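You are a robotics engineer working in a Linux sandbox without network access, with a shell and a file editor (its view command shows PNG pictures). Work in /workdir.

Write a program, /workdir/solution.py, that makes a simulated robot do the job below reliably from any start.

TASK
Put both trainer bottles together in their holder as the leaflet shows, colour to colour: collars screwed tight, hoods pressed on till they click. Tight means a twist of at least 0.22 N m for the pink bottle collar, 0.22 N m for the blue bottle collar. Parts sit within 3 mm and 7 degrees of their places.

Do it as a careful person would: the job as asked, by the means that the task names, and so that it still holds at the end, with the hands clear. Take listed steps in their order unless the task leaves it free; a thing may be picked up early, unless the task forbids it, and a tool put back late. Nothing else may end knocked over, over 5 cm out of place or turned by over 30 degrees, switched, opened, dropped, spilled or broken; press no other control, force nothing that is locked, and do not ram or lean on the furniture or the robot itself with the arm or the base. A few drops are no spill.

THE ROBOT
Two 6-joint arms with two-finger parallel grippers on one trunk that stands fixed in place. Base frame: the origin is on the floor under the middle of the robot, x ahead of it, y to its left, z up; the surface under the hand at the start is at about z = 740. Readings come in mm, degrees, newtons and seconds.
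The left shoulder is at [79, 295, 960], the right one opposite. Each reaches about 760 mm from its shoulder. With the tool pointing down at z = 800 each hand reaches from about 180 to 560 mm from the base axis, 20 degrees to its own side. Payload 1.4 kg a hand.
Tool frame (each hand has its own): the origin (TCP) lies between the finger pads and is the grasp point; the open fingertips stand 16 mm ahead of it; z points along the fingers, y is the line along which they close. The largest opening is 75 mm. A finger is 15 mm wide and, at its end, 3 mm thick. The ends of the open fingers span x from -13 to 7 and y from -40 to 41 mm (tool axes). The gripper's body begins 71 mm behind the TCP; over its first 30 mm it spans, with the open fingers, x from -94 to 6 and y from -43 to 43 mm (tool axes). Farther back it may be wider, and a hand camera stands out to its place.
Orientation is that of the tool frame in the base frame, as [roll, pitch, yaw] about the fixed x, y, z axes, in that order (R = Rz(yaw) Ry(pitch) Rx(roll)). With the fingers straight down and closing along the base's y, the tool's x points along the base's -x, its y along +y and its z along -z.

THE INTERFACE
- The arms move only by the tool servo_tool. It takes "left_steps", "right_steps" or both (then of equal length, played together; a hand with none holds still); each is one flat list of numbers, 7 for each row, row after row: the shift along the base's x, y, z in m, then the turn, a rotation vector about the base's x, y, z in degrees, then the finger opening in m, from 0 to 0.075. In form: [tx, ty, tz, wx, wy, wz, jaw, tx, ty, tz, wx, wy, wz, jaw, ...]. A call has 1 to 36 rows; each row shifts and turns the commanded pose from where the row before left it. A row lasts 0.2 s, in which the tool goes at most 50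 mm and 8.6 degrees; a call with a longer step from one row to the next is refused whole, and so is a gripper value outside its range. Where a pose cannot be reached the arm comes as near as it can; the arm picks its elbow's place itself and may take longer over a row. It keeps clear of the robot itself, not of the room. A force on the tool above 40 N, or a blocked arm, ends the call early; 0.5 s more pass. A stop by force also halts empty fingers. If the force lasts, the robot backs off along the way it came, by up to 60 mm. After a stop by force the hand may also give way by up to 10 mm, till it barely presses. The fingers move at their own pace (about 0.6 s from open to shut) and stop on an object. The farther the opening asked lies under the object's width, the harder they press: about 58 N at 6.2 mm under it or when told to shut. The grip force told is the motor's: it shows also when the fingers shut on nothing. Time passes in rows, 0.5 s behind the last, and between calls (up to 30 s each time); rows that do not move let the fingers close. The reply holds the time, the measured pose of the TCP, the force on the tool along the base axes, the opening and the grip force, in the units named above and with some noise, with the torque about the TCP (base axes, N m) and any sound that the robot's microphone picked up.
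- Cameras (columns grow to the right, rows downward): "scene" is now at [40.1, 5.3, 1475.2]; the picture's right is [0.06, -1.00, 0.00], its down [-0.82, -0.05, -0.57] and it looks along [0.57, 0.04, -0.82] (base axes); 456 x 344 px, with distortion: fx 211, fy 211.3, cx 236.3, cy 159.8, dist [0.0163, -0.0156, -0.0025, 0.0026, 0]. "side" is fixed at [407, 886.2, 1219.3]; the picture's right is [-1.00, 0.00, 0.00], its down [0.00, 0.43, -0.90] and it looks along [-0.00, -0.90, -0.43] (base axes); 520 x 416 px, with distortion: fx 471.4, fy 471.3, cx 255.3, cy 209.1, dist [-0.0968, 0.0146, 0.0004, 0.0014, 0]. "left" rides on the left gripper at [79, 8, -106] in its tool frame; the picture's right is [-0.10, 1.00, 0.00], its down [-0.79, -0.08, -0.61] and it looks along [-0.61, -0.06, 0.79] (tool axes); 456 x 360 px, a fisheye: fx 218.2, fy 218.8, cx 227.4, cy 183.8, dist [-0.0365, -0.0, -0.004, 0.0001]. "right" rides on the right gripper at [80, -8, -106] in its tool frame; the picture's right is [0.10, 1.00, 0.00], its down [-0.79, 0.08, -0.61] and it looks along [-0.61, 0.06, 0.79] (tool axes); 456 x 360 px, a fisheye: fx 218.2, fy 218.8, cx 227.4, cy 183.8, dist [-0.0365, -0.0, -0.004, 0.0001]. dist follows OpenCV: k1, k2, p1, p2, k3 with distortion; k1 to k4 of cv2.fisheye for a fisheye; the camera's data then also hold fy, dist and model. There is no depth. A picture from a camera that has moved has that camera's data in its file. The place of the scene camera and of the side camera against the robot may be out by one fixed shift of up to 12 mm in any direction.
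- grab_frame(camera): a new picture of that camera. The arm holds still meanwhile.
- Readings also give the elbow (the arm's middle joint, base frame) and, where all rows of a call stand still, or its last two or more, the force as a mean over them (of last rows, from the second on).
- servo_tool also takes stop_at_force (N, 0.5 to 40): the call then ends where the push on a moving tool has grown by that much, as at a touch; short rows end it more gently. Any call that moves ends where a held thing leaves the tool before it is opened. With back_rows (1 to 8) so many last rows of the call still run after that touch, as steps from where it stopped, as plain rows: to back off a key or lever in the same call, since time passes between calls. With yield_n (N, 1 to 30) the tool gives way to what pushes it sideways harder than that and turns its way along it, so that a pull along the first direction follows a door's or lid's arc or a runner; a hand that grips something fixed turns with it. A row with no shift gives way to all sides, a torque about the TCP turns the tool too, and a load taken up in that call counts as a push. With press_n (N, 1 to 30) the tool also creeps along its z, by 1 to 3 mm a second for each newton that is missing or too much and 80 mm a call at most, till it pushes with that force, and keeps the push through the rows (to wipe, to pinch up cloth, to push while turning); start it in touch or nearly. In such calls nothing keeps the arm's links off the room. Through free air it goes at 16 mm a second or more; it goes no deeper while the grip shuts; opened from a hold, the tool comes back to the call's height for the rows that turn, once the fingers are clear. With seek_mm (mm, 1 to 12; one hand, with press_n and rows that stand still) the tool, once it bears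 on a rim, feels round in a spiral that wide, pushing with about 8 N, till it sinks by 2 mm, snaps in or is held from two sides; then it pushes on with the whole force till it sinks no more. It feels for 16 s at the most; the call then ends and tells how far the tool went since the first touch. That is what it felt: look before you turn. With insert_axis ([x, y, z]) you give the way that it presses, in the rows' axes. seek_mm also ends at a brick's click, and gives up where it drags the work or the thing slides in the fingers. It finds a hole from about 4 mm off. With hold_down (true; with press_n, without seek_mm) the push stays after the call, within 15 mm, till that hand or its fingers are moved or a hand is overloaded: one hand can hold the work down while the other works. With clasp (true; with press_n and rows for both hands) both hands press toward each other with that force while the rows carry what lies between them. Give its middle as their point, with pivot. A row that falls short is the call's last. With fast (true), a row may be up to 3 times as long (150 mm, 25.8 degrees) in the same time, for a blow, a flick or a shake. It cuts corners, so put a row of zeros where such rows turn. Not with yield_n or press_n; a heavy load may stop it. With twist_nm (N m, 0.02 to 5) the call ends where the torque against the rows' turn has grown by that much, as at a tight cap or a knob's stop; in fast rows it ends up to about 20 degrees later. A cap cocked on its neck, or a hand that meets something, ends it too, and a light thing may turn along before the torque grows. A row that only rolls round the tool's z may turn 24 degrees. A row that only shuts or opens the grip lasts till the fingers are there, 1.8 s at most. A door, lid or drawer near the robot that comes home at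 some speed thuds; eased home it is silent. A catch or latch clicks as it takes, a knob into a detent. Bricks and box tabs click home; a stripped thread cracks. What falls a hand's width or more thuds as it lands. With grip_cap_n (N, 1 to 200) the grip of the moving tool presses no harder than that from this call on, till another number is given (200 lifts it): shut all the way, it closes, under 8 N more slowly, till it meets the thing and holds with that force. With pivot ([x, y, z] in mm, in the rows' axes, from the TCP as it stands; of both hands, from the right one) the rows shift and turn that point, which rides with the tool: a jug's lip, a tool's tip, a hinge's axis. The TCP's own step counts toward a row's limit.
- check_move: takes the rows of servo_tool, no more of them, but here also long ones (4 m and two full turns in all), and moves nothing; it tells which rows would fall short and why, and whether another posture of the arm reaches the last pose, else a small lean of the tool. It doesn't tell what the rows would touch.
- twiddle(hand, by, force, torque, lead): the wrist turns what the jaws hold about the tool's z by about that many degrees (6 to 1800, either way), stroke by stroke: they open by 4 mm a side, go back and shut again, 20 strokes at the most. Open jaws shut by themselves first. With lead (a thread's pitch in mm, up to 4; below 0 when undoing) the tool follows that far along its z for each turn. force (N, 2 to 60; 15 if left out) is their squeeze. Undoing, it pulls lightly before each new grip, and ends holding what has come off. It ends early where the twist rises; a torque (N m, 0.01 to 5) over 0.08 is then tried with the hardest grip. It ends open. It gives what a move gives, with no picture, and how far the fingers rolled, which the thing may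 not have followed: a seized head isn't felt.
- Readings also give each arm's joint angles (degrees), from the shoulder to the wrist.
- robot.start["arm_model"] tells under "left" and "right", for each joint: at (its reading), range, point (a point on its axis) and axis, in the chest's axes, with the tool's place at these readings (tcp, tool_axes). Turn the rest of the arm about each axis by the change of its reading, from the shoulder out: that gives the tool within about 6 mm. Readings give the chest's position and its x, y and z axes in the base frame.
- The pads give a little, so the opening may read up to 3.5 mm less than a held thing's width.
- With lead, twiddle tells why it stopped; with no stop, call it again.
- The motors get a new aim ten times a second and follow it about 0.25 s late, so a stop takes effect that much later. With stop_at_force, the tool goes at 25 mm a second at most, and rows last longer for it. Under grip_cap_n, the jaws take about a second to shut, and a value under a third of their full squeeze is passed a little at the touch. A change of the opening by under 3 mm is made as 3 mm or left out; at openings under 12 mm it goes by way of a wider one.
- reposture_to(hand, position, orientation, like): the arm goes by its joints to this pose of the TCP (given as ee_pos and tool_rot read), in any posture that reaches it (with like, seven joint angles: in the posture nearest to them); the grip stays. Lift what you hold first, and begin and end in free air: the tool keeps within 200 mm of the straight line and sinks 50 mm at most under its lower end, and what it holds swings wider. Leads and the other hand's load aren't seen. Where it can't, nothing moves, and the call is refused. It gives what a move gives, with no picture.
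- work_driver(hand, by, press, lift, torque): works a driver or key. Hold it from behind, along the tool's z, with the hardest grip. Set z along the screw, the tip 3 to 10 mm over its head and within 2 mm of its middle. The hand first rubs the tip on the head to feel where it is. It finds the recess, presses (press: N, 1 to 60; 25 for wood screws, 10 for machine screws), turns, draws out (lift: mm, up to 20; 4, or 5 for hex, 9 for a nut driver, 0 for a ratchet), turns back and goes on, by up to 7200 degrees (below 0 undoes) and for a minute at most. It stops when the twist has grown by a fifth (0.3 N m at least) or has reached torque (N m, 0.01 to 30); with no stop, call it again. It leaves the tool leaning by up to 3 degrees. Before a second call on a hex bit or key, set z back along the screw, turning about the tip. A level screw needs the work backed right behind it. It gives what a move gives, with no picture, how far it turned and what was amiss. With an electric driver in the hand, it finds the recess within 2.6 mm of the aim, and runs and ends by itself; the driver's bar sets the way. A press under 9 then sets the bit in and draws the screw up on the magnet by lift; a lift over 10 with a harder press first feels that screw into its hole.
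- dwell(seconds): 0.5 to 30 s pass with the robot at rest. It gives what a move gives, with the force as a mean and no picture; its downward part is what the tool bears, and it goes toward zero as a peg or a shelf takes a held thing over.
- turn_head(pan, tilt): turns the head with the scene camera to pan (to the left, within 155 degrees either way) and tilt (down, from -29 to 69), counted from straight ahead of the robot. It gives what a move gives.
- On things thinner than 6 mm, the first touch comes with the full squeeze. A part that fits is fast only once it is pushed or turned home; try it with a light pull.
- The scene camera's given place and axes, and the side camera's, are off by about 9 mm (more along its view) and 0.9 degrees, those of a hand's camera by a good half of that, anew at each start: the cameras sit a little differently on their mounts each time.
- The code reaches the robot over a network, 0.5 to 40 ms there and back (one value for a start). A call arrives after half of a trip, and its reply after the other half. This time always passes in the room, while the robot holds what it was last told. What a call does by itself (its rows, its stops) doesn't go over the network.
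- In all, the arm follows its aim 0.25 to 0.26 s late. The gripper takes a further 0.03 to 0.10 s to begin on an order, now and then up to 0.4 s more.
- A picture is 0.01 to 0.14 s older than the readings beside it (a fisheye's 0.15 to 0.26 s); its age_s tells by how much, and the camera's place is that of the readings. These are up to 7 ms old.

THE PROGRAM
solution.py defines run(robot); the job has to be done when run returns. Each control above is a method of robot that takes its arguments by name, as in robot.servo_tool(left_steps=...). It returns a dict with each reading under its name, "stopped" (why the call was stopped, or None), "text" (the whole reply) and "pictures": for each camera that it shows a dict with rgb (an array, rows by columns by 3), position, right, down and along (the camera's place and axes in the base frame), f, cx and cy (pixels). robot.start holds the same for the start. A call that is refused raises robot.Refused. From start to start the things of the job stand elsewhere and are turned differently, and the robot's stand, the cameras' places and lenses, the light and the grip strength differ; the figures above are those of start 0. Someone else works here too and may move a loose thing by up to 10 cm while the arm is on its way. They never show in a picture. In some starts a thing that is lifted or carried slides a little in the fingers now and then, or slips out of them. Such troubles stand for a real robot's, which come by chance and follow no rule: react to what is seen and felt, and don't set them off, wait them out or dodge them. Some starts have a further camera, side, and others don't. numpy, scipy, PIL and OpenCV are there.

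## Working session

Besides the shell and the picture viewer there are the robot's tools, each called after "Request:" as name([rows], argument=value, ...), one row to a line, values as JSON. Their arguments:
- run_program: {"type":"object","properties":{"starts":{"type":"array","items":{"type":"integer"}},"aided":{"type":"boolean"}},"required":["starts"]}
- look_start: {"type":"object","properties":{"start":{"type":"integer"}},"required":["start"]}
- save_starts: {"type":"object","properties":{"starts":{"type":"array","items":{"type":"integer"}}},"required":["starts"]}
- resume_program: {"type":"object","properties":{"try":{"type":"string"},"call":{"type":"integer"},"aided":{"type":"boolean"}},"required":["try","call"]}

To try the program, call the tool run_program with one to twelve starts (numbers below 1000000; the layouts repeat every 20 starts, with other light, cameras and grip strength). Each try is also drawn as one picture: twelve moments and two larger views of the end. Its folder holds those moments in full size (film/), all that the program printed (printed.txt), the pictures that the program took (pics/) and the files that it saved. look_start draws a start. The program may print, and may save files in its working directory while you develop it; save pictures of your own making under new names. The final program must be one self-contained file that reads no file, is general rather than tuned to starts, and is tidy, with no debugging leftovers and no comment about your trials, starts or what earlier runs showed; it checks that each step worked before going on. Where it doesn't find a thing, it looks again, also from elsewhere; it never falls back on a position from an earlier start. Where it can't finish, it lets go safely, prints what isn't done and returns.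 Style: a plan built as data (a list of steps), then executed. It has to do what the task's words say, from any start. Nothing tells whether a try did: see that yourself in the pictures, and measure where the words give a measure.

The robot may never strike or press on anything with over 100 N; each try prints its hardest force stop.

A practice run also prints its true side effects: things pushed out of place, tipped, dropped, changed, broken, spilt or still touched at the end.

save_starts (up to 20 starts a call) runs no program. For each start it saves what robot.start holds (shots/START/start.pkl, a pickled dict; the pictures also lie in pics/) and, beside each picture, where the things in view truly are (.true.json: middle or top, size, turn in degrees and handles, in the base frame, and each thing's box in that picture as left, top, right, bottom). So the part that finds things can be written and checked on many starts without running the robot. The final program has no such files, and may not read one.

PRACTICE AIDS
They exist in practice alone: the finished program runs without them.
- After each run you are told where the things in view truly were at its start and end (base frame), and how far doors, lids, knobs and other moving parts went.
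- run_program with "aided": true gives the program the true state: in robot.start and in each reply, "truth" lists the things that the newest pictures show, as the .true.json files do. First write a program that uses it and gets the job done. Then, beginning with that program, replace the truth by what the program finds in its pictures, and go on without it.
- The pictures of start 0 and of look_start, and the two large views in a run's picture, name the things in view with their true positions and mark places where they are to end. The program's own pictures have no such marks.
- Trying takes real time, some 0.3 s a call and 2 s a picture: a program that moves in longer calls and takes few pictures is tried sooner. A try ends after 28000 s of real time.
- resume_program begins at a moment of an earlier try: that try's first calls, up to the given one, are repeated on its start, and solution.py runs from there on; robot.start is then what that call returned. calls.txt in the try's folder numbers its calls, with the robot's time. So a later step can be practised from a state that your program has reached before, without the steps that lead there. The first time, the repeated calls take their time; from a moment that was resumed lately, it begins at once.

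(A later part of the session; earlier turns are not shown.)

View /workdir/v/a.png

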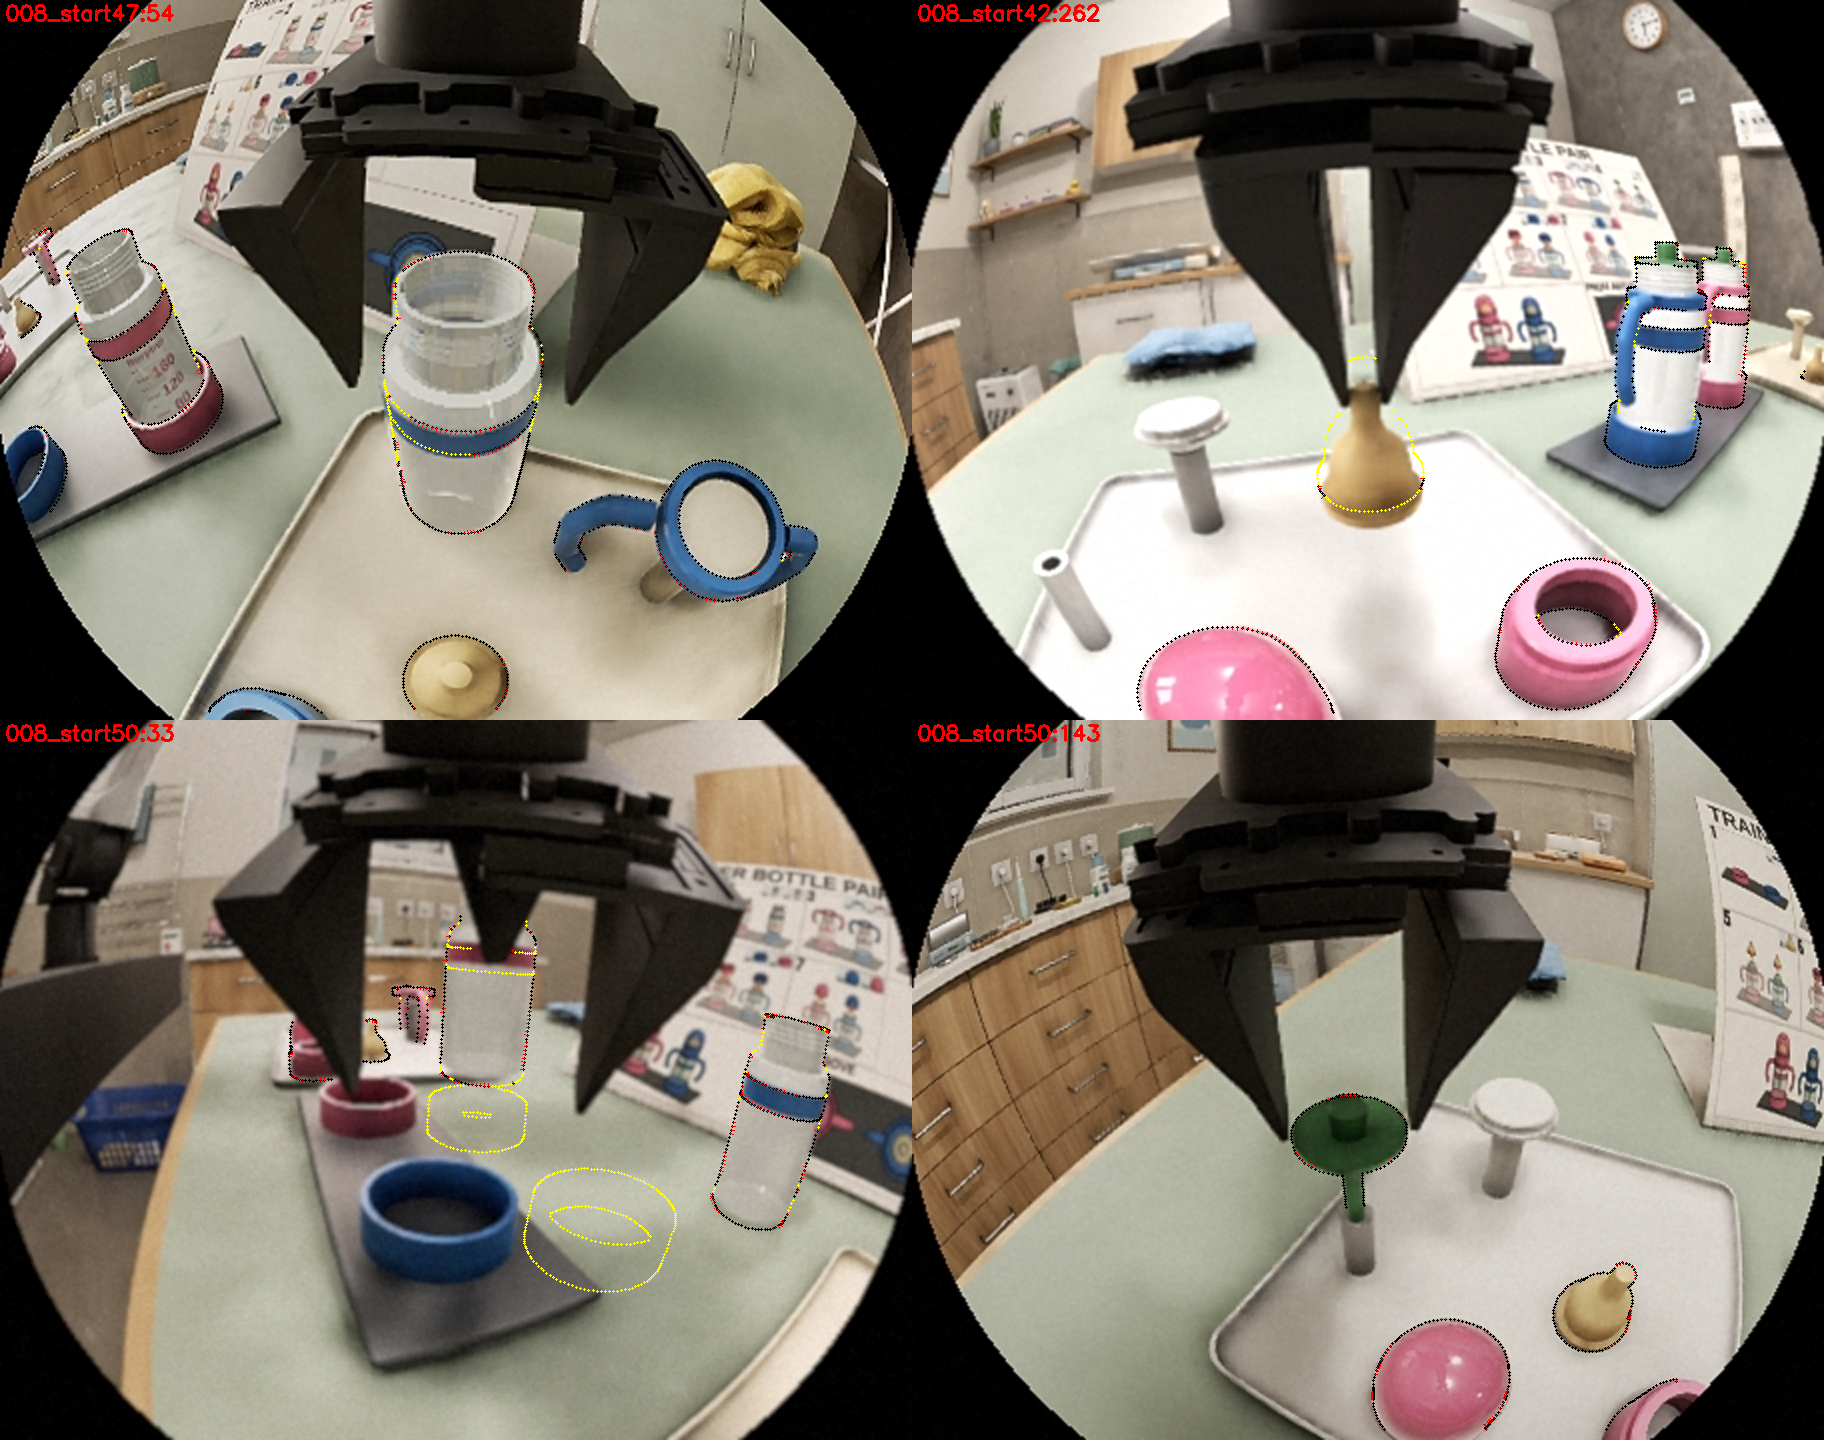

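```bash
cd /workdir; ls; wc -l src/*.py dev/*.py; cat src/a_geometry.py src/b_arm.py
```

```text
build.py
caltest.py
dev
ed.py
errfit.py
errfit2.py
fingfit.py
fitk.py
kin.py
lk.py
pics
runs
sfm.py
shapefit.py
shapefit2.py
shots
show.py
solution.py
src
start0
t_col.py
t_col2.py
t_find.py
t_k.py
t_lag.py
t_lag2.py
t_mock.py
t_ov.py
t_plan.py
t_res.py
t_scr.py
t_sv.py
t_sv2.py
t_wb.py
t_zoom.py
tl.py
up.py
v
   180 src/a_geometry.py
   242 src/b_arm.py
   301 src/c_shapes.py
   210 src/d_world.py
   270 src/e_planner.py
   125 src/f_rig.py
   106 src/g_skills.py
   106 dev/base.py
   105 dev/calib.py
    24 dev/cam.py
    63 dev/hooks.py
  1434 dev/sol.py
    37 dev/tools.py
   137 dev/track.py
    53 dev/x1.py
     6 dev/x2.py
  3399 total
"""Puts two trainer bottles together in their holder.

The hand cameras find the parts by their outlines, and the same measurements calibrate the arms.
Each step of PLAN is planned round the things on the table, steered by sight and checked.
Lengths are in mm and angles in radians, unless a name or a docstring says degrees.
"""
import itertools
from dataclasses import dataclass

import cv2
import numpy as np
from scipy.spatial.distance import cdist
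from scipy.spatial.transform import Rotation

cv2.setNumThreads(1)

# ---------------------------------------------------------------- geometry and kinematics

UP = np.array([0., 0., 1.])
TABLE = 740.
SIDE = {"left": 1, "right": -1}
OTHER = {"left": "right", "right": "left"}
JOINT_LOW = np.radians([-148, -88, 25, -88, -88, -118])
JOINT_HIGH = np.radians([148, 118, 175, 88, 88, 118])
WRIST_TO_TCP = np.array([44, 0, 166.3])
UPPER_ARM, FOREARM, WRIST = 264., np.array([-60., 0., 245.]), 74.
OPEN = 75.


def rx(a):
    c, s = np.cos(a), np.sin(a)
    return np.array([[1, 0, 0], [0, c, -s], [0, s, c]])


def ry(a):
    c, s = np.cos(a), np.sin(a)
    return np.array([[c, 0, s], [0, 1, 0], [-s, 0, c]])


def rz(a):
    c, s = np.cos(a), np.sin(a)
    return np.array([[c, -s, 0], [s, c, 0], [0, 0, 1]])


def expm(v):
    return cv2.Rodrigues(np.asarray(v, float))[0]


def logm(R):
    return Rotation.from_matrix(R).as_rotvec()


def skew(v):
    return np.array([[0, -v[2], v[1]], [v[2], 0, -v[0]], [-v[1], v[0], 0]])


def norm(v):
    return np.linalg.norm(v, axis=-1)


def unit(v):
    return v / (norm(v)[..., None] + 1e-12)


def wrap(a, period=2 * np.pi):
    return (a + period / 2) % period - period / 2


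def turns(axes, points):
    """Twists (columns, about the origin) of turns about the axes through the points."""
    return np.r_[axes.T, np.cross(points, axes).T]


def shifts(axes):
    return np.r_[0 * axes.T, axes.T]


def about(point):
    """Takes a twist about the origin to the turn and the shift of a point."""
    A = np.eye(6)
    A[3:, :3] = -skew(point)
    return A


@dataclass
class Pose:
    R: np.ndarray
    p: np.ndarray

    def __matmul__(self, other):
        return Pose(self.R @ other.R, self.p + self.R @ other.p)

    def inverse(self):
        return Pose(self.R.T, -self.R.T @ self.p)

    def apply(self, X):
        return X @ self.R.T + self.p

    def local(self, X):
        return (X - self.p) @ self.R

    def moved(self, shift):
        return Pose(self.R, self.p + shift)

    def turned(self, R, centre):
        return Pose(R @ self.R, centre + R @ (self.p - centre))

    def nudged(self, step):
        return Pose(expm(step[:3]) @ self.R, self.p + step[3:])

    def gap(self, goal):
        """The step that nudges this pose to the goal."""
        return np.r_[logm(goal.R @ self.R.T), goal.p - self.p]

    @property
    def yaw(self):
        return np.arctan2(self.R[1, 0], self.R[0, 0])

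    @property
    def lean(self):
        """Degrees between the z axis and the vertical."""
        return np.degrees(np.arccos(np.clip(self.R[2, 2], -1, 1)))


def pointing(yaw, tilt):
    """Tool axes with the fingers tilted from straight down toward a heading, both in degrees."""
    return rz(np.radians(yaw)) @ ry(np.radians(180 - tilt))


def shoulder(hand):
    return np.array([60., 300. * SIDE[hand], 960.])


def forward(hand, q):
    """The tool's pose, and a point and the direction of each joint's axis."""
    R = rz(q[0])
    points, axes = [shoulder(hand), shoulder(hand) + 20 * R[:, 0]], [UP] + [R[:, 1]] * 3
    for angle, link in zip(q[1:4], (UPPER_ARM * UP, FOREARM, WRIST * UP)):
        R = R @ ry(angle)
        points.append(points[-1] + R @ link)
    R1 = R @ rx(q[4]) @ rz(q[5])
    return (Pose(R1, points[-1] + R1 @ WRIST_TO_TCP), np.array(points + points[-1:]),
            np.array(axes + [R[:, 0], R1[:, 2]]))


def inverse(hand, pose):
    """Joint angles for a tool pose, or None where it is out of reach."""
    w = pose.p - pose.R @ WRIST_TO_TCP - shoulder(hand)
    heading = np.arctan2(w[1], w[0])
    L = rz(-heading) @ pose.R
    pitch = np.arctan2(L[0, 2], L[2, 2]) % (2 * np.pi)
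    swing = -np.arcsin(np.clip(L[1, 2], -1, 1))
    M = rx(-swing) @ ry(-pitch) @ L
    out = np.hypot(w[0], w[1]) - 20 - WRIST * np.sin(pitch)
    up = w[2] - WRIST * np.cos(pitch)
    fore = norm(FOREARM)
    c = (out ** 2 + up ** 2 - UPPER_ARM ** 2 - fore ** 2) / (2 * UPPER_ARM * fore)
    if abs(c) > 1:
        return None
    bend = np.arccos(c)
    lift = np.arctan2(out, up) - np.arctan2(fore * np.sin(bend), UPPER_ARM + fore * c)
    elbow = bend + np.arctan2(-FOREARM[0], FOREARM[2])
    return np.array([heading, lift, elbow, pitch - lift - elbow, swing, np.arctan2(M[1, 0], M[0, 0])])


def joint_room(q):
    """Degrees left to the nearest joint limit."""
    return -99. if q is None else np.degrees(min((q - JOINT_LOW).min(), (JOINT_HIGH - q).min()))


def read_pose(reading, hand):
    R = Rotation.from_euler("xyz", reading[hand + "_tool_rot"], degrees=True).as_matrix()
    return Pose(R, np.array(reading[hand + "_ee_pos"], float))


def read_joints(reading, hand):
    s, a = SIDE[hand], reading[hand + "_joint angles"]
    return np.radians([-s * a[0], a[1], a[3], a[4], -s * (a[5] - 90), -s * a[6]])


# ---------------------------------------------------------------- the arms and their cameras

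FINGER_FRONT, FINGER_TIP = 7.1, 15.5
FINGER_THICKNESS = ([-72, -62, -50, -35, -20, -12, -4, 5, 15], [28, 27.5, 23.35, 17.18, 10.86, 7.49, 5.86, 4.3, 2.5])
FINGER_BACK = ([-72, -45, -35, -25, -15, -5, 5, 15], [-80, -48.12, -40.49, -33.64, -27.12, -20.77, -13.78, -4.33])
LINK_WEIGHTS = np.array([14.4, 9.6, 4.6, 3.9, 6.9])


class Lens:
    """A fisheye lens."""

    def __init__(self, picture):
        self.f = np.array([picture["f"], picture["fy"]])
        self.centre = np.array([picture["cx"], picture["cy"]])
        self.k = np.array(picture["dist"], float)
        self.size = picture["rgb"].shape[:2]
        v, u = np.indices(self.size)
        self.lit = ((np.hypot(u - self.centre[0], v - self.centre[1]) < self.f[0])
                    & (u > 3) & (v > 3) & (u < self.size[1] - 4) & (v < self.size[0] - 4))

    def stretch(self, angle):
        a, k = np.minimum(angle * angle, 2.2), self.k
        return 1 + a * (k[0] + a * (k[1] + a * (k[2] + a * k[3])))

    def project(self, X):
        r = np.hypot(X[..., 0], X[..., 1]) + 1e-9
        angle = np.arctan2(r, X[..., 2])
        return X[..., :2] * (angle * self.stretch(angle) / r)[..., None] * self.f + self.centre

    def rays(self, pixels):
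        m = (pixels - self.centre) / self.f
        angle = r = norm(m)[..., None] + 1e-12
        for _ in range(8):
            angle = r / self.stretch(angle)
        return np.concatenate([m * np.sin(angle) / r, np.cos(angle)], -1)


def sample(image, pixels, how=cv2.INTER_LINEAR):
    pixels = pixels.astype(np.float32)
    return cv2.remap(image, pixels[..., 0], pixels[..., 1], how, borderMode=cv2.BORDER_REPLICATE)


def peaks(score, strength):
    """For each row the column of the best score, and the fraction of a column to the strength's crest."""
    k = score[:, 1:-1].argmax(1) + 1
    a, b, c = (strength[np.arange(len(k)), k + d] for d in (-1, 0, 1))
    return k, np.clip(.5 * (a - c) / np.minimum(a - 2 * b + c, -1e-3), -1, 1)


class Arm:
    """Tells where the tool and its camera truly are at given joint readings.

    The errors x are: joint offsets, sag under gravity, shift and tilt of the arm's foot,
    turn and shift of the camera on its mount, and a small rest that changes with the posture.
    """
    OFFSET, SAG, FOOT, TILT, MOUNT, REST = (slice(0, 6), slice(6, 10), slice(10, 13), slice(13, 15),
                                            slice(15, 21), slice(21, 27))
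    SIZE = 27
    MEAN = np.r_[np.zeros(6), np.radians([.05, .05, .42, .42]), np.zeros(17)]
    SPREAD = np.r_[np.radians([1.5, 1.5, 1.5, 3, 3, 3, .04, .08, .15, .3]), 10, 7, 6,
                   np.radians([.7, .7, .45, .45, .45]), 6, 6, 6, np.radians([.12] * 3), .6, .6, .6]

    def __init__(self, hand, start):
        picture = start["pictures"][hand]
        u, _, v = np.linalg.svd(np.array([picture["right"], picture["down"], picture["along"]], float).T)
        self.hand, self.lens, self.x = hand, Lens(picture), self.MEAN.copy()
        self.nominal_mount = read_pose(start, hand).inverse() @ Pose(u @ v, np.array(picture["position"], float))
        self.q, self.jaw = read_joints(start, hand), start[hand + "_gripper_width"]
        self.white_balance = np.ones(3, np.float32)

    def fit_white_balance(self, shots):
        pixels = np.concatenate([shot.rgb[::3, ::3].reshape(-1, 3) for shot in shots])
        pixels = pixels[pixels.max(1) < 250]
        white = pixels[pixels.min(1) >= np.percentile(pixels.min(1), 92)].mean(0)
        self.white_balance = (white.mean() / white).astype(np.float32)

    def gravity(self, q):
        """Torques (N m) of the arm's weight on the four joints that sag."""
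        tool, points, axes = forward(self.hand, q)
        centres = np.r_[(points[1:4] + points[2:5]) / 2, [points[4], points[4] + 80 * tool.R[:, 2]]]
        arms = np.array([LINK_WEIGHTS[j - 1:] @ (centres[j - 1:] - points[j]) for j in range(1, 5)]) / 1000
        return arms[:, 0] * axes[1:5, 1] - arms[:, 1] * axes[1:5, 0]

    def bend(self, q):
        return self.x[self.OFFSET] + np.r_[0, self.x[self.SAG] * self.gravity(q), 0]

    def foot(self):
        level = Pose(np.eye(3), self.x[self.FOOT])
        return level.turned(expm(np.r_[self.x[self.TILT], 0]), shoulder(self.hand))

    def tool(self, q=None):
        q = self.q if q is None else q
        return (self.foot() @ forward(self.hand, q + self.bend(q))[0]).nudged(self.x[self.REST])

    def mount(self):
        return self.nominal_mount.nudged(self.x[self.MOUNT])

    def camera(self, q=None):
        return self.tool(q) @ self.mount()

    def joints_for(self, pose):
        """The joint readings at which the tool truly has this pose, or None."""
        true = inverse(self.hand, self.foot().inverse() @ pose.nudged(-self.x[self.REST]))
        return None if true is None else true - self.bend(true - self.x[self.OFFSET])

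    def twists(self, q=None):
        """How the tool and the camera move with each of the errors."""
        q = self.q if q is None else q
        tool, points, axes = forward(self.hand, q + self.bend(q))
        J = np.zeros((6, self.SIZE))
        J[:, self.OFFSET] = turns(axes, points + self.x[self.FOOT])
        J[:, self.SAG] = J[:, 1:5] * self.gravity(q)
        J[:, self.FOOT] = shifts(np.eye(3))
        J[:, self.TILT] = turns(np.eye(3)[:2], shoulder(self.hand))
        tool = self.tool(q)
        J[:, self.REST] = np.c_[turns(np.eye(3), tool.p), shifts(np.eye(3))]
        K = J.copy()
        K[:, self.MOUNT] = np.c_[turns(tool.R.T, tool.apply(self.mount().p)), shifts(tool.R.T)]
        return J, K

    def finger_edges(self, jaw, mount):
        """Pixels on the fingers' outline in the hand's own camera, and their outward normals."""
        zo, zi = np.linspace(13, -48, 40), np.linspace(13, -40, 24)
        pixels, normals = [], []
        for side in (1, -1):
            outer = np.c_[FINGER_FRONT + 0 * zo, side * (jaw / 2 + np.interp(zo, *FINGER_THICKNESS)), zo]
            inner = np.c_[np.interp(zi, *FINGER_BACK), side * jaw / 2 + 0 * zi, zi]
            tip = np.array([[FINGER_FRONT, side * (jaw / 2 + 1.25), FINGER_TIP]] * 4)
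            outer, inner, tip = (self.lens.project(mount.local(X)) for X in (outer, inner, tip))
            for line, outward in ((outer, side), (inner, -side)):
                n = np.gradient(line, axis=0)[:, ::-1] * [1, -1]
                pixels.append(line)
                normals.append(n * np.sign(n[:, :1]) * outward)
            pixels.append(tip)
            normals.append(tip - (outer[3] + inner[2]) / 2)
        return np.concatenate(pixels), unit(np.concatenate(normals))

    def fit_mount(self, shots):
        """Places the camera on the hand by the outline of the dark fingers; returns the fit's information."""
        prior = np.diag(self.SPREAD[self.MOUNT] ** -2.)
        greys = [shot.rgb.mean(2, dtype=np.float32) for shot in shots]
        for reach in (26, 22, 18, 12, 8, 5, 3, 2, 2, 2):
            H, b, mount = prior.copy(), -prior @ self.x[self.MOUNT], self.mount()
            for grey, shot in zip(greys, shots):
                U, n = self.finger_edges(shot.jaw, mount)
                t = np.arange(-reach - 3, reach + 3.01, .5)
                I = sample(grey, U[:, None] + n[:, None] * t[:, None], cv2.INTER_CUBIC)
                rise = I[:, 7:-5] - I[:, 5:-7]
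                score = rise * (I[:, 2:-10] < np.median(grey[270:290, 200:250]) + 45)
                k, fraction = peaks(score, rise)
                off = t[6:-6][k] + .5 * fraction
                w = np.clip((score[np.arange(len(k)), k] - 8) / 30, 0, 1) / (1 + (4 * off / reach) ** 2)
                J = np.array([((self.finger_edges(shot.jaw, mount.nudged(e * 1e-4))[0] - U) * n).sum(1) / 1e-4
                              for e in np.eye(6)])
                H += 4 * (J * w) @ J.T / len(shots)
                b += 4 * J @ (w * off) / len(shots)
            self.x[self.MOUNT] += np.linalg.solve(H, b)
        return H

    def gripper_mask(self, jaw, grow):
        """The pixels of the hand's own camera that its gripper covers."""
        mask, z = np.zeros(self.lens.size, np.uint8), np.linspace(16, -72, 23)
        y = np.linspace(-70, 70, 15)
        palm = self.lens.project(self.mount().local(np.c_[FINGER_FRONT + 0 * y, y, -58 + 0 * y]))
        polygons = [np.r_[palm, [[palm[-1, 0], len(mask)], [palm[0, 0], len(mask)]]]]
        for side in (1, -1):
            outer = np.c_[FINGER_FRONT + 0 * z, side * (jaw / 2 + np.interp(z, *FINGER_THICKNESS)), z]
            for x in (np.interp(z, *FINGER_BACK), FINGER_FRONT + 0 * z):
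                inner = np.c_[x, side * jaw / 2 + 0 * z, z]
                polygons.append(self.lens.project(self.mount().local(np.r_[outer, inner[::-1]])))
        for polygon in polygons:
            cv2.fillPoly(mask, [np.round(polygon).astype(np.int32)], 1)
        return cv2.dilate(mask, np.ones((2 * grow + 1,) * 2, np.uint8)) > 0


@dataclass
class Shot:
    """A picture of a hand's camera, with the arm's joints and the opening of its fingers."""
    arm: Arm
    rgb: np.ndarray
    q: np.ndarray
    jaw: float


def matched_rays(shots):
    """Features that two shots share: the shots' numbers and the rays in their cameras."""
    rays, codes, pairs = [], [], []
    for shot in shots:
        free = shot.arm.lens.lit & ~shot.arm.gripper_mask(shot.jaw, 6)
        grey = cv2.cvtColor(shot.rgb, cv2.COLOR_RGB2GRAY)
        keys, code = cv2.SIFT_create(contrastThreshold=.015).detectAndCompute(grey, free.astype(np.uint8))
        small = np.array([key.size < 10 for key in keys])
        rays.append(shot.arm.lens.rays(np.array([key.pt for key in keys])[small] - .25))
        codes.append(np.sqrt(code[small] / code[small].sum(1, keepdims=True)))
    for i, j in itertools.combinations(range(len(shots)), 2):
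        alike = codes[i] @ codes[j].T
        best, two = alike.argmax(1), 1 - np.partition(alike, -2, axis=1)[:, -2:]
        sure = (alike.argmax(0)[best] == np.arange(len(best))) & (two[:, 1] < .6 * two[:, 0])
        if sure.sum() > 12:
            pairs.append((np.full(sure.sum(), i), np.full(sure.sum(), j), rays[i][sure], rays[j][best[sure]]))
    return [np.concatenate(column) for column in zip(*pairs)]


def calibrate(arms, shots):
    """Fits the arms' errors so that the rays of shared features meet; returns their covariance."""
    n, size = len(shots), len(arms) * Arm.SIZE
    prior = np.diag(np.r_[np.tile(Arm.SPREAD, len(arms)), np.tile(Arm.SPREAD[Arm.REST], n)] ** -2.)
    for k, arm in enumerate(arms):
        own = slice(k * Arm.SIZE + Arm.MOUNT.start, k * Arm.SIZE + Arm.MOUNT.stop)
        prior[own, own] = arm.fit_mount([shot for shot in shots if shot.arm is arm])
        arm.fit_white_balance([shot for shot in shots if shot.arm is arm])
    I, J, rays_i, rays_j = matched_rays(shots)
    change, rows = np.zeros(size + 6 * n), np.arange(len(I))
    for scale in (15, 10, 8, 5, 4, 3, 2, 2, 1.5, 1, 1, .7, .7, .6, .6, .6):
        G, cameras = np.zeros((n, 6, len(change))), []
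        for i, shot in enumerate(shots):
            k, rest = arms.index(shot.arm) * Arm.SIZE, slice(size + 6 * i, size + 6 * i + 6)
            cameras.append((shot.arm.tool(shot.q).nudged(change[rest])) @ shot.arm.mount())
            moves = about(cameras[-1].p) @ shot.arm.twists(shot.q)[1]
            G[i, :, k:k + Arm.REST.start], G[i, :, rest] = moves[:, :Arm.REST.start], moves[:, Arm.REST]
        R, C = np.array([c.R for c in cameras]), np.array([c.p for c in cameras])
        a, b, t = np.einsum("nij,nj->ni", R[I], rays_i), np.einsum("nij,nj->ni", R[J], rays_j), C[I] - C[J]
        ta, tb, tt = ((t * v).sum(1, keepdims=True) for v in (a, b, t))
        span = np.sqrt(2 * tt - ta ** 2 - tb ** 2) + 1e-6
        miss = (t * np.cross(a, b)).sum(1, keepdims=True) / span
        f = miss / span
        along = np.cross(a, b) - f * (2 * t - ta * a - tb * b)
        M = np.zeros((len(I), n, 6))
        M[rows, I] = np.c_[np.cross(a, np.cross(b, t)) + f * ta * np.cross(a, t), along] / span
        M[rows, J] = np.c_[np.cross(b, np.cross(t, a)) + f * tb * np.cross(b, t), -along] / span
        focal, G = arms[0].lens.f[0], G.reshape(6 * n, -1)
        M, miss = focal * M.reshape(len(I), -1), focal * miss[:, 0]
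        w = ((tt > 25 ** 2) & (span ** 2 > .1 * tt))[:, 0] / (1 + (miss / scale) ** 2) ** (1 + .5 * (scale < 2))
        w /= (2 * scale) ** 2
        H = G.T @ ((M.T * w) @ M) @ G + prior
        step = -np.linalg.solve(H, G.T @ (M.T @ (w * miss)) + prior @ change)
        change += step
        for k, arm in enumerate(arms):
            arm.x += step[k * Arm.SIZE:(k + 1) * Arm.SIZE]
    return np.linalg.inv(H)[:size, :size]
```

```bash
cd /workdir; cat src/c_shapes.py
```

```text
# ---------------------------------------------------------------- the parts and their outlines

HIDDEN, WHITE, PAINTED, BORDER = -1, 0, 1, 2
MODEL_ERROR = np.r_[np.radians([1., 1., 1.]), .2, .2, .2]
HUE = dict(pink=[.7, -.7, 0], blue=[-.7, 0, .7], green=[-.55, .8, -.25], yellow=[.55, .25, -.8])


class Shape:
    """A turned part: its section as corners (r, z, paint of the next side), and its handles if it has any."""
    CELLS = 4
    HANDLE_RADIUS = 4.9
    step = .9

    def __init__(self, section, handle=None):
        self.corners = np.array([c[:2] for c in section], float)
        self.paint = np.array([c[2] if len(c) > 2 else PAINTED for c in section])
        self.sides = np.roll(self.corners, -1, 0) - self.corners
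        self.normals = unit(self.sides[:, ::-1] * [1, -1])
        self.handle = None if handle is None else np.array(handle, float)
        extent = self.corners if handle is None else np.r_[self.corners, self.handle + [5, -5]]
        self.low, self.top, self.width = extent[:, 1].min(), extent[:, 1].max(), extent[:, 0].max()
        self.radius = self.corners[:, 0].max()
        self.middle = UP * (self.low + self.top) / 2
        self.bound = np.hypot(self.width, (self.top - self.low) / 2) + 1
        painted = self.corners[(self.paint == PAINTED) | (np.roll(self.paint, 1) == PAINTED)]
        self.mark = UP * np.average(painted[:, 1], weights=painted[:, 0])
        self.grid = np.zeros((int((self.top - self.low + 4) * self.CELLS), int((self.width + 2) * self.CELLS)), np.uint8)
        cv2.fillPoly(self.grid, [self.cell(self.corners)], 2 if (self.paint == WHITE).any() else 1)
        if handle is not None:
            line = cv2.polylines(np.ones_like(self.grid), [self.cell(self.handle)], False, 0)
            self.to_handle = cv2.distanceTransform(line, cv2.DIST_L2, 5) / self.CELLS

    def cell(self, rz_points):
        return np.round((rz_points - [0, self.low - 2]) * self.CELLS).astype(np.int32)

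    def solid(self, X):
        """0 outside the part, 1 inside a painted part, 2 inside a white one."""
        row = np.clip(((X[..., 2] - self.low + 2) * self.CELLS + .5).astype(int), 0, len(self.grid) - 1)

        def column(r):
            return np.minimum((r * self.CELLS + .5).astype(int), self.grid.shape[1] - 1)

        inside = self.grid[row, column(np.hypot(X[..., 0], X[..., 1]))]
        if self.handle is None:
            return inside
        return inside | (np.hypot(self.to_handle[row, column(abs(X[..., 0]))], X[..., 1]) < self.HANDLE_RADIUS)

    def outline(self, eye, step):
        """Edge points as seen from the eye, the normals away from their paint, and their kinds."""
        points, normals, kinds = [], [], []
        away, facing = np.hypot(eye[0], eye[1]) + 1e-9, np.arctan2(eye[1], eye[0])

        def round_axis(r, z, angle):
            return np.c_[r * np.cos(angle + facing), r * np.sin(angle + facing), z + 0 * angle]

        def spread(start, side, spacing):
            count = max(1, int(norm(side) / spacing + .5))
            return start + side * ((np.arange(count) + .5) / count)[:, None]

        def add(X, N, kind):
            points.append(X)
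            normals.append(N)
            kinds.extend([kind] * len(X))

        for i, (r, z) in enumerate(self.corners):
            n0, n1, paint0, paint1 = self.normals[i - 1], self.normals[i], self.paint[i - 1], self.paint[i]
            if r > 1 and HIDDEN not in (paint0, paint1):
                angle = np.linspace(0, 2 * np.pi, int(2 * np.pi * r / step) + 3, endpoint=False)
                front0, front1 = (n[0] * (away * np.cos(angle) - r) + n[1] * (eye[2] - z) for n in (n0, n1))
                if paint0 != paint1:
                    keep, kind = (front0 > 0) & (front1 > 0), BORDER
                    out = self.sides[i] if paint0 else -self.sides[i - 1]
                else:
                    keep, kind, out = (front0 * front1 < 0) & (n0[0] * n1[1] > n0[1] * n1[0]), paint0, n0 + n1
                X = round_axis(r, z, angle[keep])
                N = np.cross(np.cross(UP, X), X - eye)
                add(X, N * np.sign((N * round_axis(*out, angle[keep])).sum(1, keepdims=True)), kind)
            if abs(n1[0]) > .05 and paint1 != HIDDEN and max(r, r + self.sides[i, 0]) > 1:
                c = (r - n1[1] * (eye[2] - z) / n1[0]) / away
                for angle in (np.arccos(c), -np.arccos(c)) if abs(c) < 1 else ():
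                    along = spread(self.corners[i], self.sides[i], step)
                    angles = np.full(len(along), angle)
                    add(round_axis(*along.T, angles), round_axis(*n1, angles), paint1)
        for a, b in zip(self.handle, self.handle[1:]) if self.handle is not None else ():
            along = spread(a, b - a, 1.5 * step)
            for flip in (1, -1):
                X = np.c_[flip * along[:, 0], 0 * along[:, 0], along[:, 1]]
                N = unit(np.cross([flip * (b - a)[0], 0, (b - a)[1]], X - eye))
                add(np.r_[X + N * self.HANDLE_RADIUS, X - N * self.HANDLE_RADIUS], np.r_[N, -N], PAINTED)
        return np.concatenate(points), unit(np.concatenate(normals)), np.array(kinds)


SHAPES = dict(
    well=Shape([(28.1, 8), (32.6, 6.6), (32, 27.6), (28.2, 27.6)]),
    bottle=Shape([(0, 0, WHITE), (25, 0, WHITE), (26.5, 2, WHITE), (26.8, 66.4), (26.8, 78.6, WHITE),
                  (25.8, 88.2, WHITE), (20.2, 94, WHITE), (20.2, 112, WHITE), (17.5, 112, WHITE),
                  (17.5, 90, HIDDEN), (0, 90, HIDDEN)]),
    ring=Shape([(20.5, 0), (26.1, -.3), (26.1, 6.1), (20.3, 6.1)],
               handle=[(29, 2), (41.5, 1), (46, -3), (52, -16), (50, -37), (41, -54)]),
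    straw=Shape([(0, 0, HIDDEN), (3.7, 0, HIDDEN), (3.7, 44, HIDDEN), (3.7, 46), (3.7, 85.6), (20.2, 85.6),
                 (20.2, 88), (7.3, 88), (7.3, 98), (0, 98, HIDDEN)]),
    teat=Shape([(0, 0), (20, 0), (20, 2.7), (16.5, 2.7), (16.5, 10), (14.5, 17), (9.8, 22), (5.6, 28),
                (5.6, 39), (0, 39)]),
    collar=Shape([(21.3, 0), (25.5, 0), (25.9, 18.7), (23.2, 18.7), (23.3, 24.8), (16.3, 24.8), (16.3, 20),
                  (21.3, 20)]),
    hood=Shape([(0, 0), (25.8, 0), (25.3, 18), (23.8, 28), (21.8, 35), (16, 40.5), (8, 43), (0, 44)]),
)
SOFT = dict(teat=11.2)
DISC = Shape([(0, -3), (20, -3), (20, .5), (0, .5)])


class Squeezed:
    """A soft shape, narrowed to a share of its width along a direction."""

    def __init__(self, shape, direction, share):
        self.shape, self.squeeze = shape, np.eye(3) - (1 - share) * np.outer(direction, direction)
        self.relax = np.linalg.inv(self.squeeze)

    def __getattr__(self, name):
        return getattr(self.shape, name)

    def solid(self, X):
        return self.shape.solid(X @ self.relax)

    def outline(self, eye, step):
        X, N, kind = self.shape.outline(eye @ self.relax, step)
        return X @ self.squeeze, unit(N @ self.relax), kind


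class Gripper:
    """A gripper as something that hides edges."""
    middle, bound, step = np.array([-25., 0., -35.]), 110., 1.5

    def __init__(self, jaw):
        self.jaw = jaw

    def solid(self, X):
        x, y, z = X[..., 0], abs(X[..., 1]) - self.jaw / 2, X[..., 2]
        finger = (z < FINGER_TIP + 1.5) & (y > 0) & (y < np.interp(z, *FINGER_THICKNESS) + 1.5)
        palm = (z < -56) & (abs(X[..., 1]) < 70)
        return 3 * ((finger | palm) & (x < FINGER_FRONT + 1.5) & (x > np.interp(z, *FINGER_BACK) - 1.5))


class Part:
    """A part of the job. Its place is in the base frame, or in the tool frame of the arm that holds it."""

    def __init__(self, kind, colour, place=None):
        self.kind, self.colour, self.place = kind, colour, place
        self.paint = dict(straw="green", teat="yellow").get(kind, colour)
        self.arm = None
        self.fitted = False

    def __str__(self):
        return f"{self.colour} {self.kind}"

    @property
    def shape(self):
        if self.arm and self.kind in SOFT:
            return Squeezed(SHAPES[self.kind], self.place.R[1], np.clip((self.arm.jaw + .6) / SOFT[self.kind], .5, 1))
        return SHAPES[self.kind]

    @property
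    def pose(self):
        return self.arm.tool() @ self.place if self.arm else self.place


def tint(pixels, paint):
    """How strongly pixels have a paint's colour: under 0.5 not, over 1 surely. Shade and glare both dull it."""
    r, g, b = pixels[..., 0], pixels[..., 1], pixels[..., 2]
    vivid = np.interp(r + g + b, [0, 280, 450, 765], [.2, 1, 1, .45]).astype(np.float32)
    if paint == "pink":
        return np.minimum((r - g - .8 * np.maximum(g - b, 0)) / vivid / 38, 2 - (g - b) / vivid / 12)
    if paint == "blue":
        return (b - r) / vivid / 33
    if paint == "green":
        return (g - np.maximum(r, b)) / vivid / 28
    return np.min([(np.minimum(r, g) - b) / vivid / 36, (r - g) / vivid / 8 + .5, (r - 40) / 35], 0)


def first_hit(shape, pose, eye, rays):
    """How far the rays run till they meet the shape, and what they meet there."""
    start, rays = pose.local(eye), rays @ pose.R
    closest = rays @ (shape.middle - start)
    near = norm(start + rays * closest[:, None] - shape.middle) < shape.bound
    distance, what = np.full(len(rays), np.inf), np.zeros(len(rays), int)
    if near.any():
        t = (closest[near, None] + np.arange(-shape.bound, shape.bound, shape.step)).astype(np.float32)
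        met = shape.solid(start.astype(np.float32) + rays[near, None].astype(np.float32) * t[..., None]) * (t > 0)
        first = np.arange(len(t)), (met > 0).argmax(1)
        what[near], distance[near] = met[first], np.where(met[first] > 0, t[first], np.inf)
    return distance, what


def enough(outline):
    return (outline[2] != WHITE).sum() >= 15


class View:
    """A shot with its camera's pose and the things that stand in its way, as (shape, pose, paint)."""

    def __init__(self, shot, camera, blockers):
        self.image, self.lens = shot.rgb * shot.arm.white_balance, shot.arm.lens
        self.camera, self.blockers, self.tints = camera, blockers, {}

    def project(self, X):
        return self.lens.project(self.camera.local(X))

    def painted(self, paint):
        if paint not in self.tints:
            self.tints[paint] = np.clip(2 * tint(self.image, paint) - .7, 0, 1) * self.lens.lit
        return self.tints[paint]

    def on_level(self, pixel, height):
        """Where a pixel's ray comes down to a height."""
        ray = self.camera.R @ self.lens.rays(pixel)
        return self.camera.p + ray * (height - self.camera.p[2]) / min(ray[2], -.05)

    def visible(self, part, pose, blockers):
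        """The points of the part's outline that show, in its own frame, with their normals and kinds."""
        eye = self.camera.p
        distance = norm(pose.apply(part.shape.middle) - eye)
        X, N, kind = part.shape.outline(pose.local(eye), max(1.5, distance / 110))
        beside = pose.apply(X + N * max(.8, distance / 200))
        shows = sample(self.lens.lit.view(np.uint8), self.project(beside)[None], cv2.INTER_NEAREST)[0] > 0
        for shape, place, paint in [(part.shape, pose, part.paint)] + blockers:
            k = np.nonzero(shows)[0]
            reach, what = first_hit(shape, place, eye, unit(beside[k] - eye))
            slack = 8 * (kind[k] == BORDER) * (place is pose)
            merges = (what == 1) & (paint == part.paint) & (kind[k] == PAINTED) | (what == 2) & (kind[k] == WHITE)
            shows[k[merges | (reach < norm(beside[k] - eye) - slack)]] = False
        return X[shows], N[shows], kind[shows]

    def trace(self, pose, outline):
        """The outline's pixels, their normals, and how the pixels move along these with a shift of the points."""
        X, N = pose.apply(outline[0]), outline[1] @ pose.R.T
        U = self.project(X)
        G = np.stack([self.project(X + .1 * e) - U for e in np.eye(3)], -1) * 10
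        n = unit(np.einsum("nij,nj->ni", G, np.cross(N, X - self.camera.p))[:, ::-1] * [1, -1])
        n *= np.sign(np.einsum("ni,nij,nj->n", n, G, N))[:, None]
        return U, n, np.einsum("ni,nij->nj", n, G)

    def edges(self, paint, U, n, kind, reach):
        """Pixels from the outline to the picture's edges along the normals, and how sure each one is."""
        t = np.arange(-reach - 3, reach + 3.01, .5)
        line, aside = U[:, None] + n[:, None] * t[:, None], n[:, None, ::-1] * [.7, -.7]
        I = np.maximum(sum(sample(self.image, line + s * aside, cv2.INTER_CUBIC) for s in (1, -1)) / 2, 0)
        light = 100 * (I / 150) ** 1.5
        change = (light[:, 7:-5] - light[:, 5:-7] + .5 * (light[:, 8:-4] - light[:, 4:-8])) / 2
        white, c = (kind == WHITE)[:, None], tint(I, paint)
        strength = np.where(white, norm(change), .35 * norm(change) + 2 * np.maximum(-change @ HUE[paint], 0))
        inner, outer = np.max([c[:, 4:-8], c[:, 2:-10], c[:, :-12]], 0), np.minimum(c[:, 9:-3], c[:, 11:-1])
        sure = np.clip(2.5 * (inner - outer) - .5, 0, 1) * np.clip(3 * inner - 1, 0, 1) * np.clip(2 - 2 * outer, 0, 1)
        sure = np.where(white, .3 * (I[:, 3:-9].min(2) > .8 * I[:, 3:-9].max(2)) * (inner < .5), sure)
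        sure[:, 1:-1] *= (strength[:, 1:-1] >= strength[:, 2:]) & (strength[:, 1:-1] >= strength[:, :-2])
        k, fraction = peaks(np.sqrt(strength) * sure / (1 + (t[6:-6] / reach / 1.3) ** 2), strength)
        best = np.arange(len(k)), k
        return t[6:-6][k] + .5 * fraction, sure[best] * np.clip((strength[best] - 3) / 12, 0, 1)

    def measure(self, part, pose, outline, reach):
        """The share of the outline that the picture bears out, and normal equations for the part's turn and shift.

        They allow for an outline that is drawn a little too wide, and for the error of the part's model.
        """
        X, _, kind = outline
        U, n, G = self.trace(pose, outline)
        off, sure = self.edges(part.paint, U, n, kind, reach)
        support = np.mean((np.minimum(1.5 * sure, 1) * (abs(off) < .6 * reach))[kind != WHITE])
        w = sure / (off ** 2 + (.3 * reach) ** 2) / 2 * np.clip((support - .25) / .2, 0, 1)
        J = np.c_[np.cross(X @ pose.R.T, G), G, kind != WHITE]
        H, g = (J.T * w) @ J, J.T @ (w * off)
        widening = H[:6, 6] / (H[6, 6] + 1 / .3 ** 2)
        H, g = H[:6, :6] - np.outer(widening, H[6, :6]), g[:6] - widening * g[6]
        keep = np.eye(6) - H @ np.linalg.inv(H + np.diag(MODEL_ERROR ** -2.))
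        return support, keep @ H, keep @ g

    def match(self, part, pose, radius):
        """Slides the part on its level to where its paint fits the picture best, within so many pixels."""
        outline = self.visible(part, pose, [])
        if not enough(outline):
            return 0., pose
        U, n, _ = (v[outline[2] != WHITE] for v in self.trace(pose, outline))
        grid = np.arange(-radius, radius + .1, max(1., radius / 14))
        moves = np.stack(np.meshgrid(grid, grid), -1).reshape(-1, 1, 2)
        inner, outer = (sample(self.painted(part.paint), U + moves + d * n) for d in (-1.3, 2.2))
        scores = (inner * (1 - outer)).mean(1)
        mark = pose.apply(part.shape.mark)
        found = self.on_level(self.project(mark) + moves[scores.argmax(), 0], mark[2])
        return scores.max(), pose.moved((found - mark) * [1, 1, 0])

    def patches(self, paint, known):
        """Middles and radii (pixels) of the patches of a paint that none of the known parts accounts for."""
        mask = (self.painted(paint) > .6).astype(np.uint8)
        for part in known:
            if part.paint == paint:
                X, N, kind = part.shape.outline(part.pose.local(self.camera.p), 5.)
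                hull = cv2.convexHull(self.project(part.pose.apply((X + 3 * N)[kind != WHITE])).astype(np.int32))
                cv2.fillConvexPoly(mask, hull, 0)
        _, _, boxes, middles = cv2.connectedComponentsWithStats(mask)
        return [(middle, max(box[2:4]) / 2) for box, middle in zip(boxes[1:], middles[1:]) if box[4] > 40]
```

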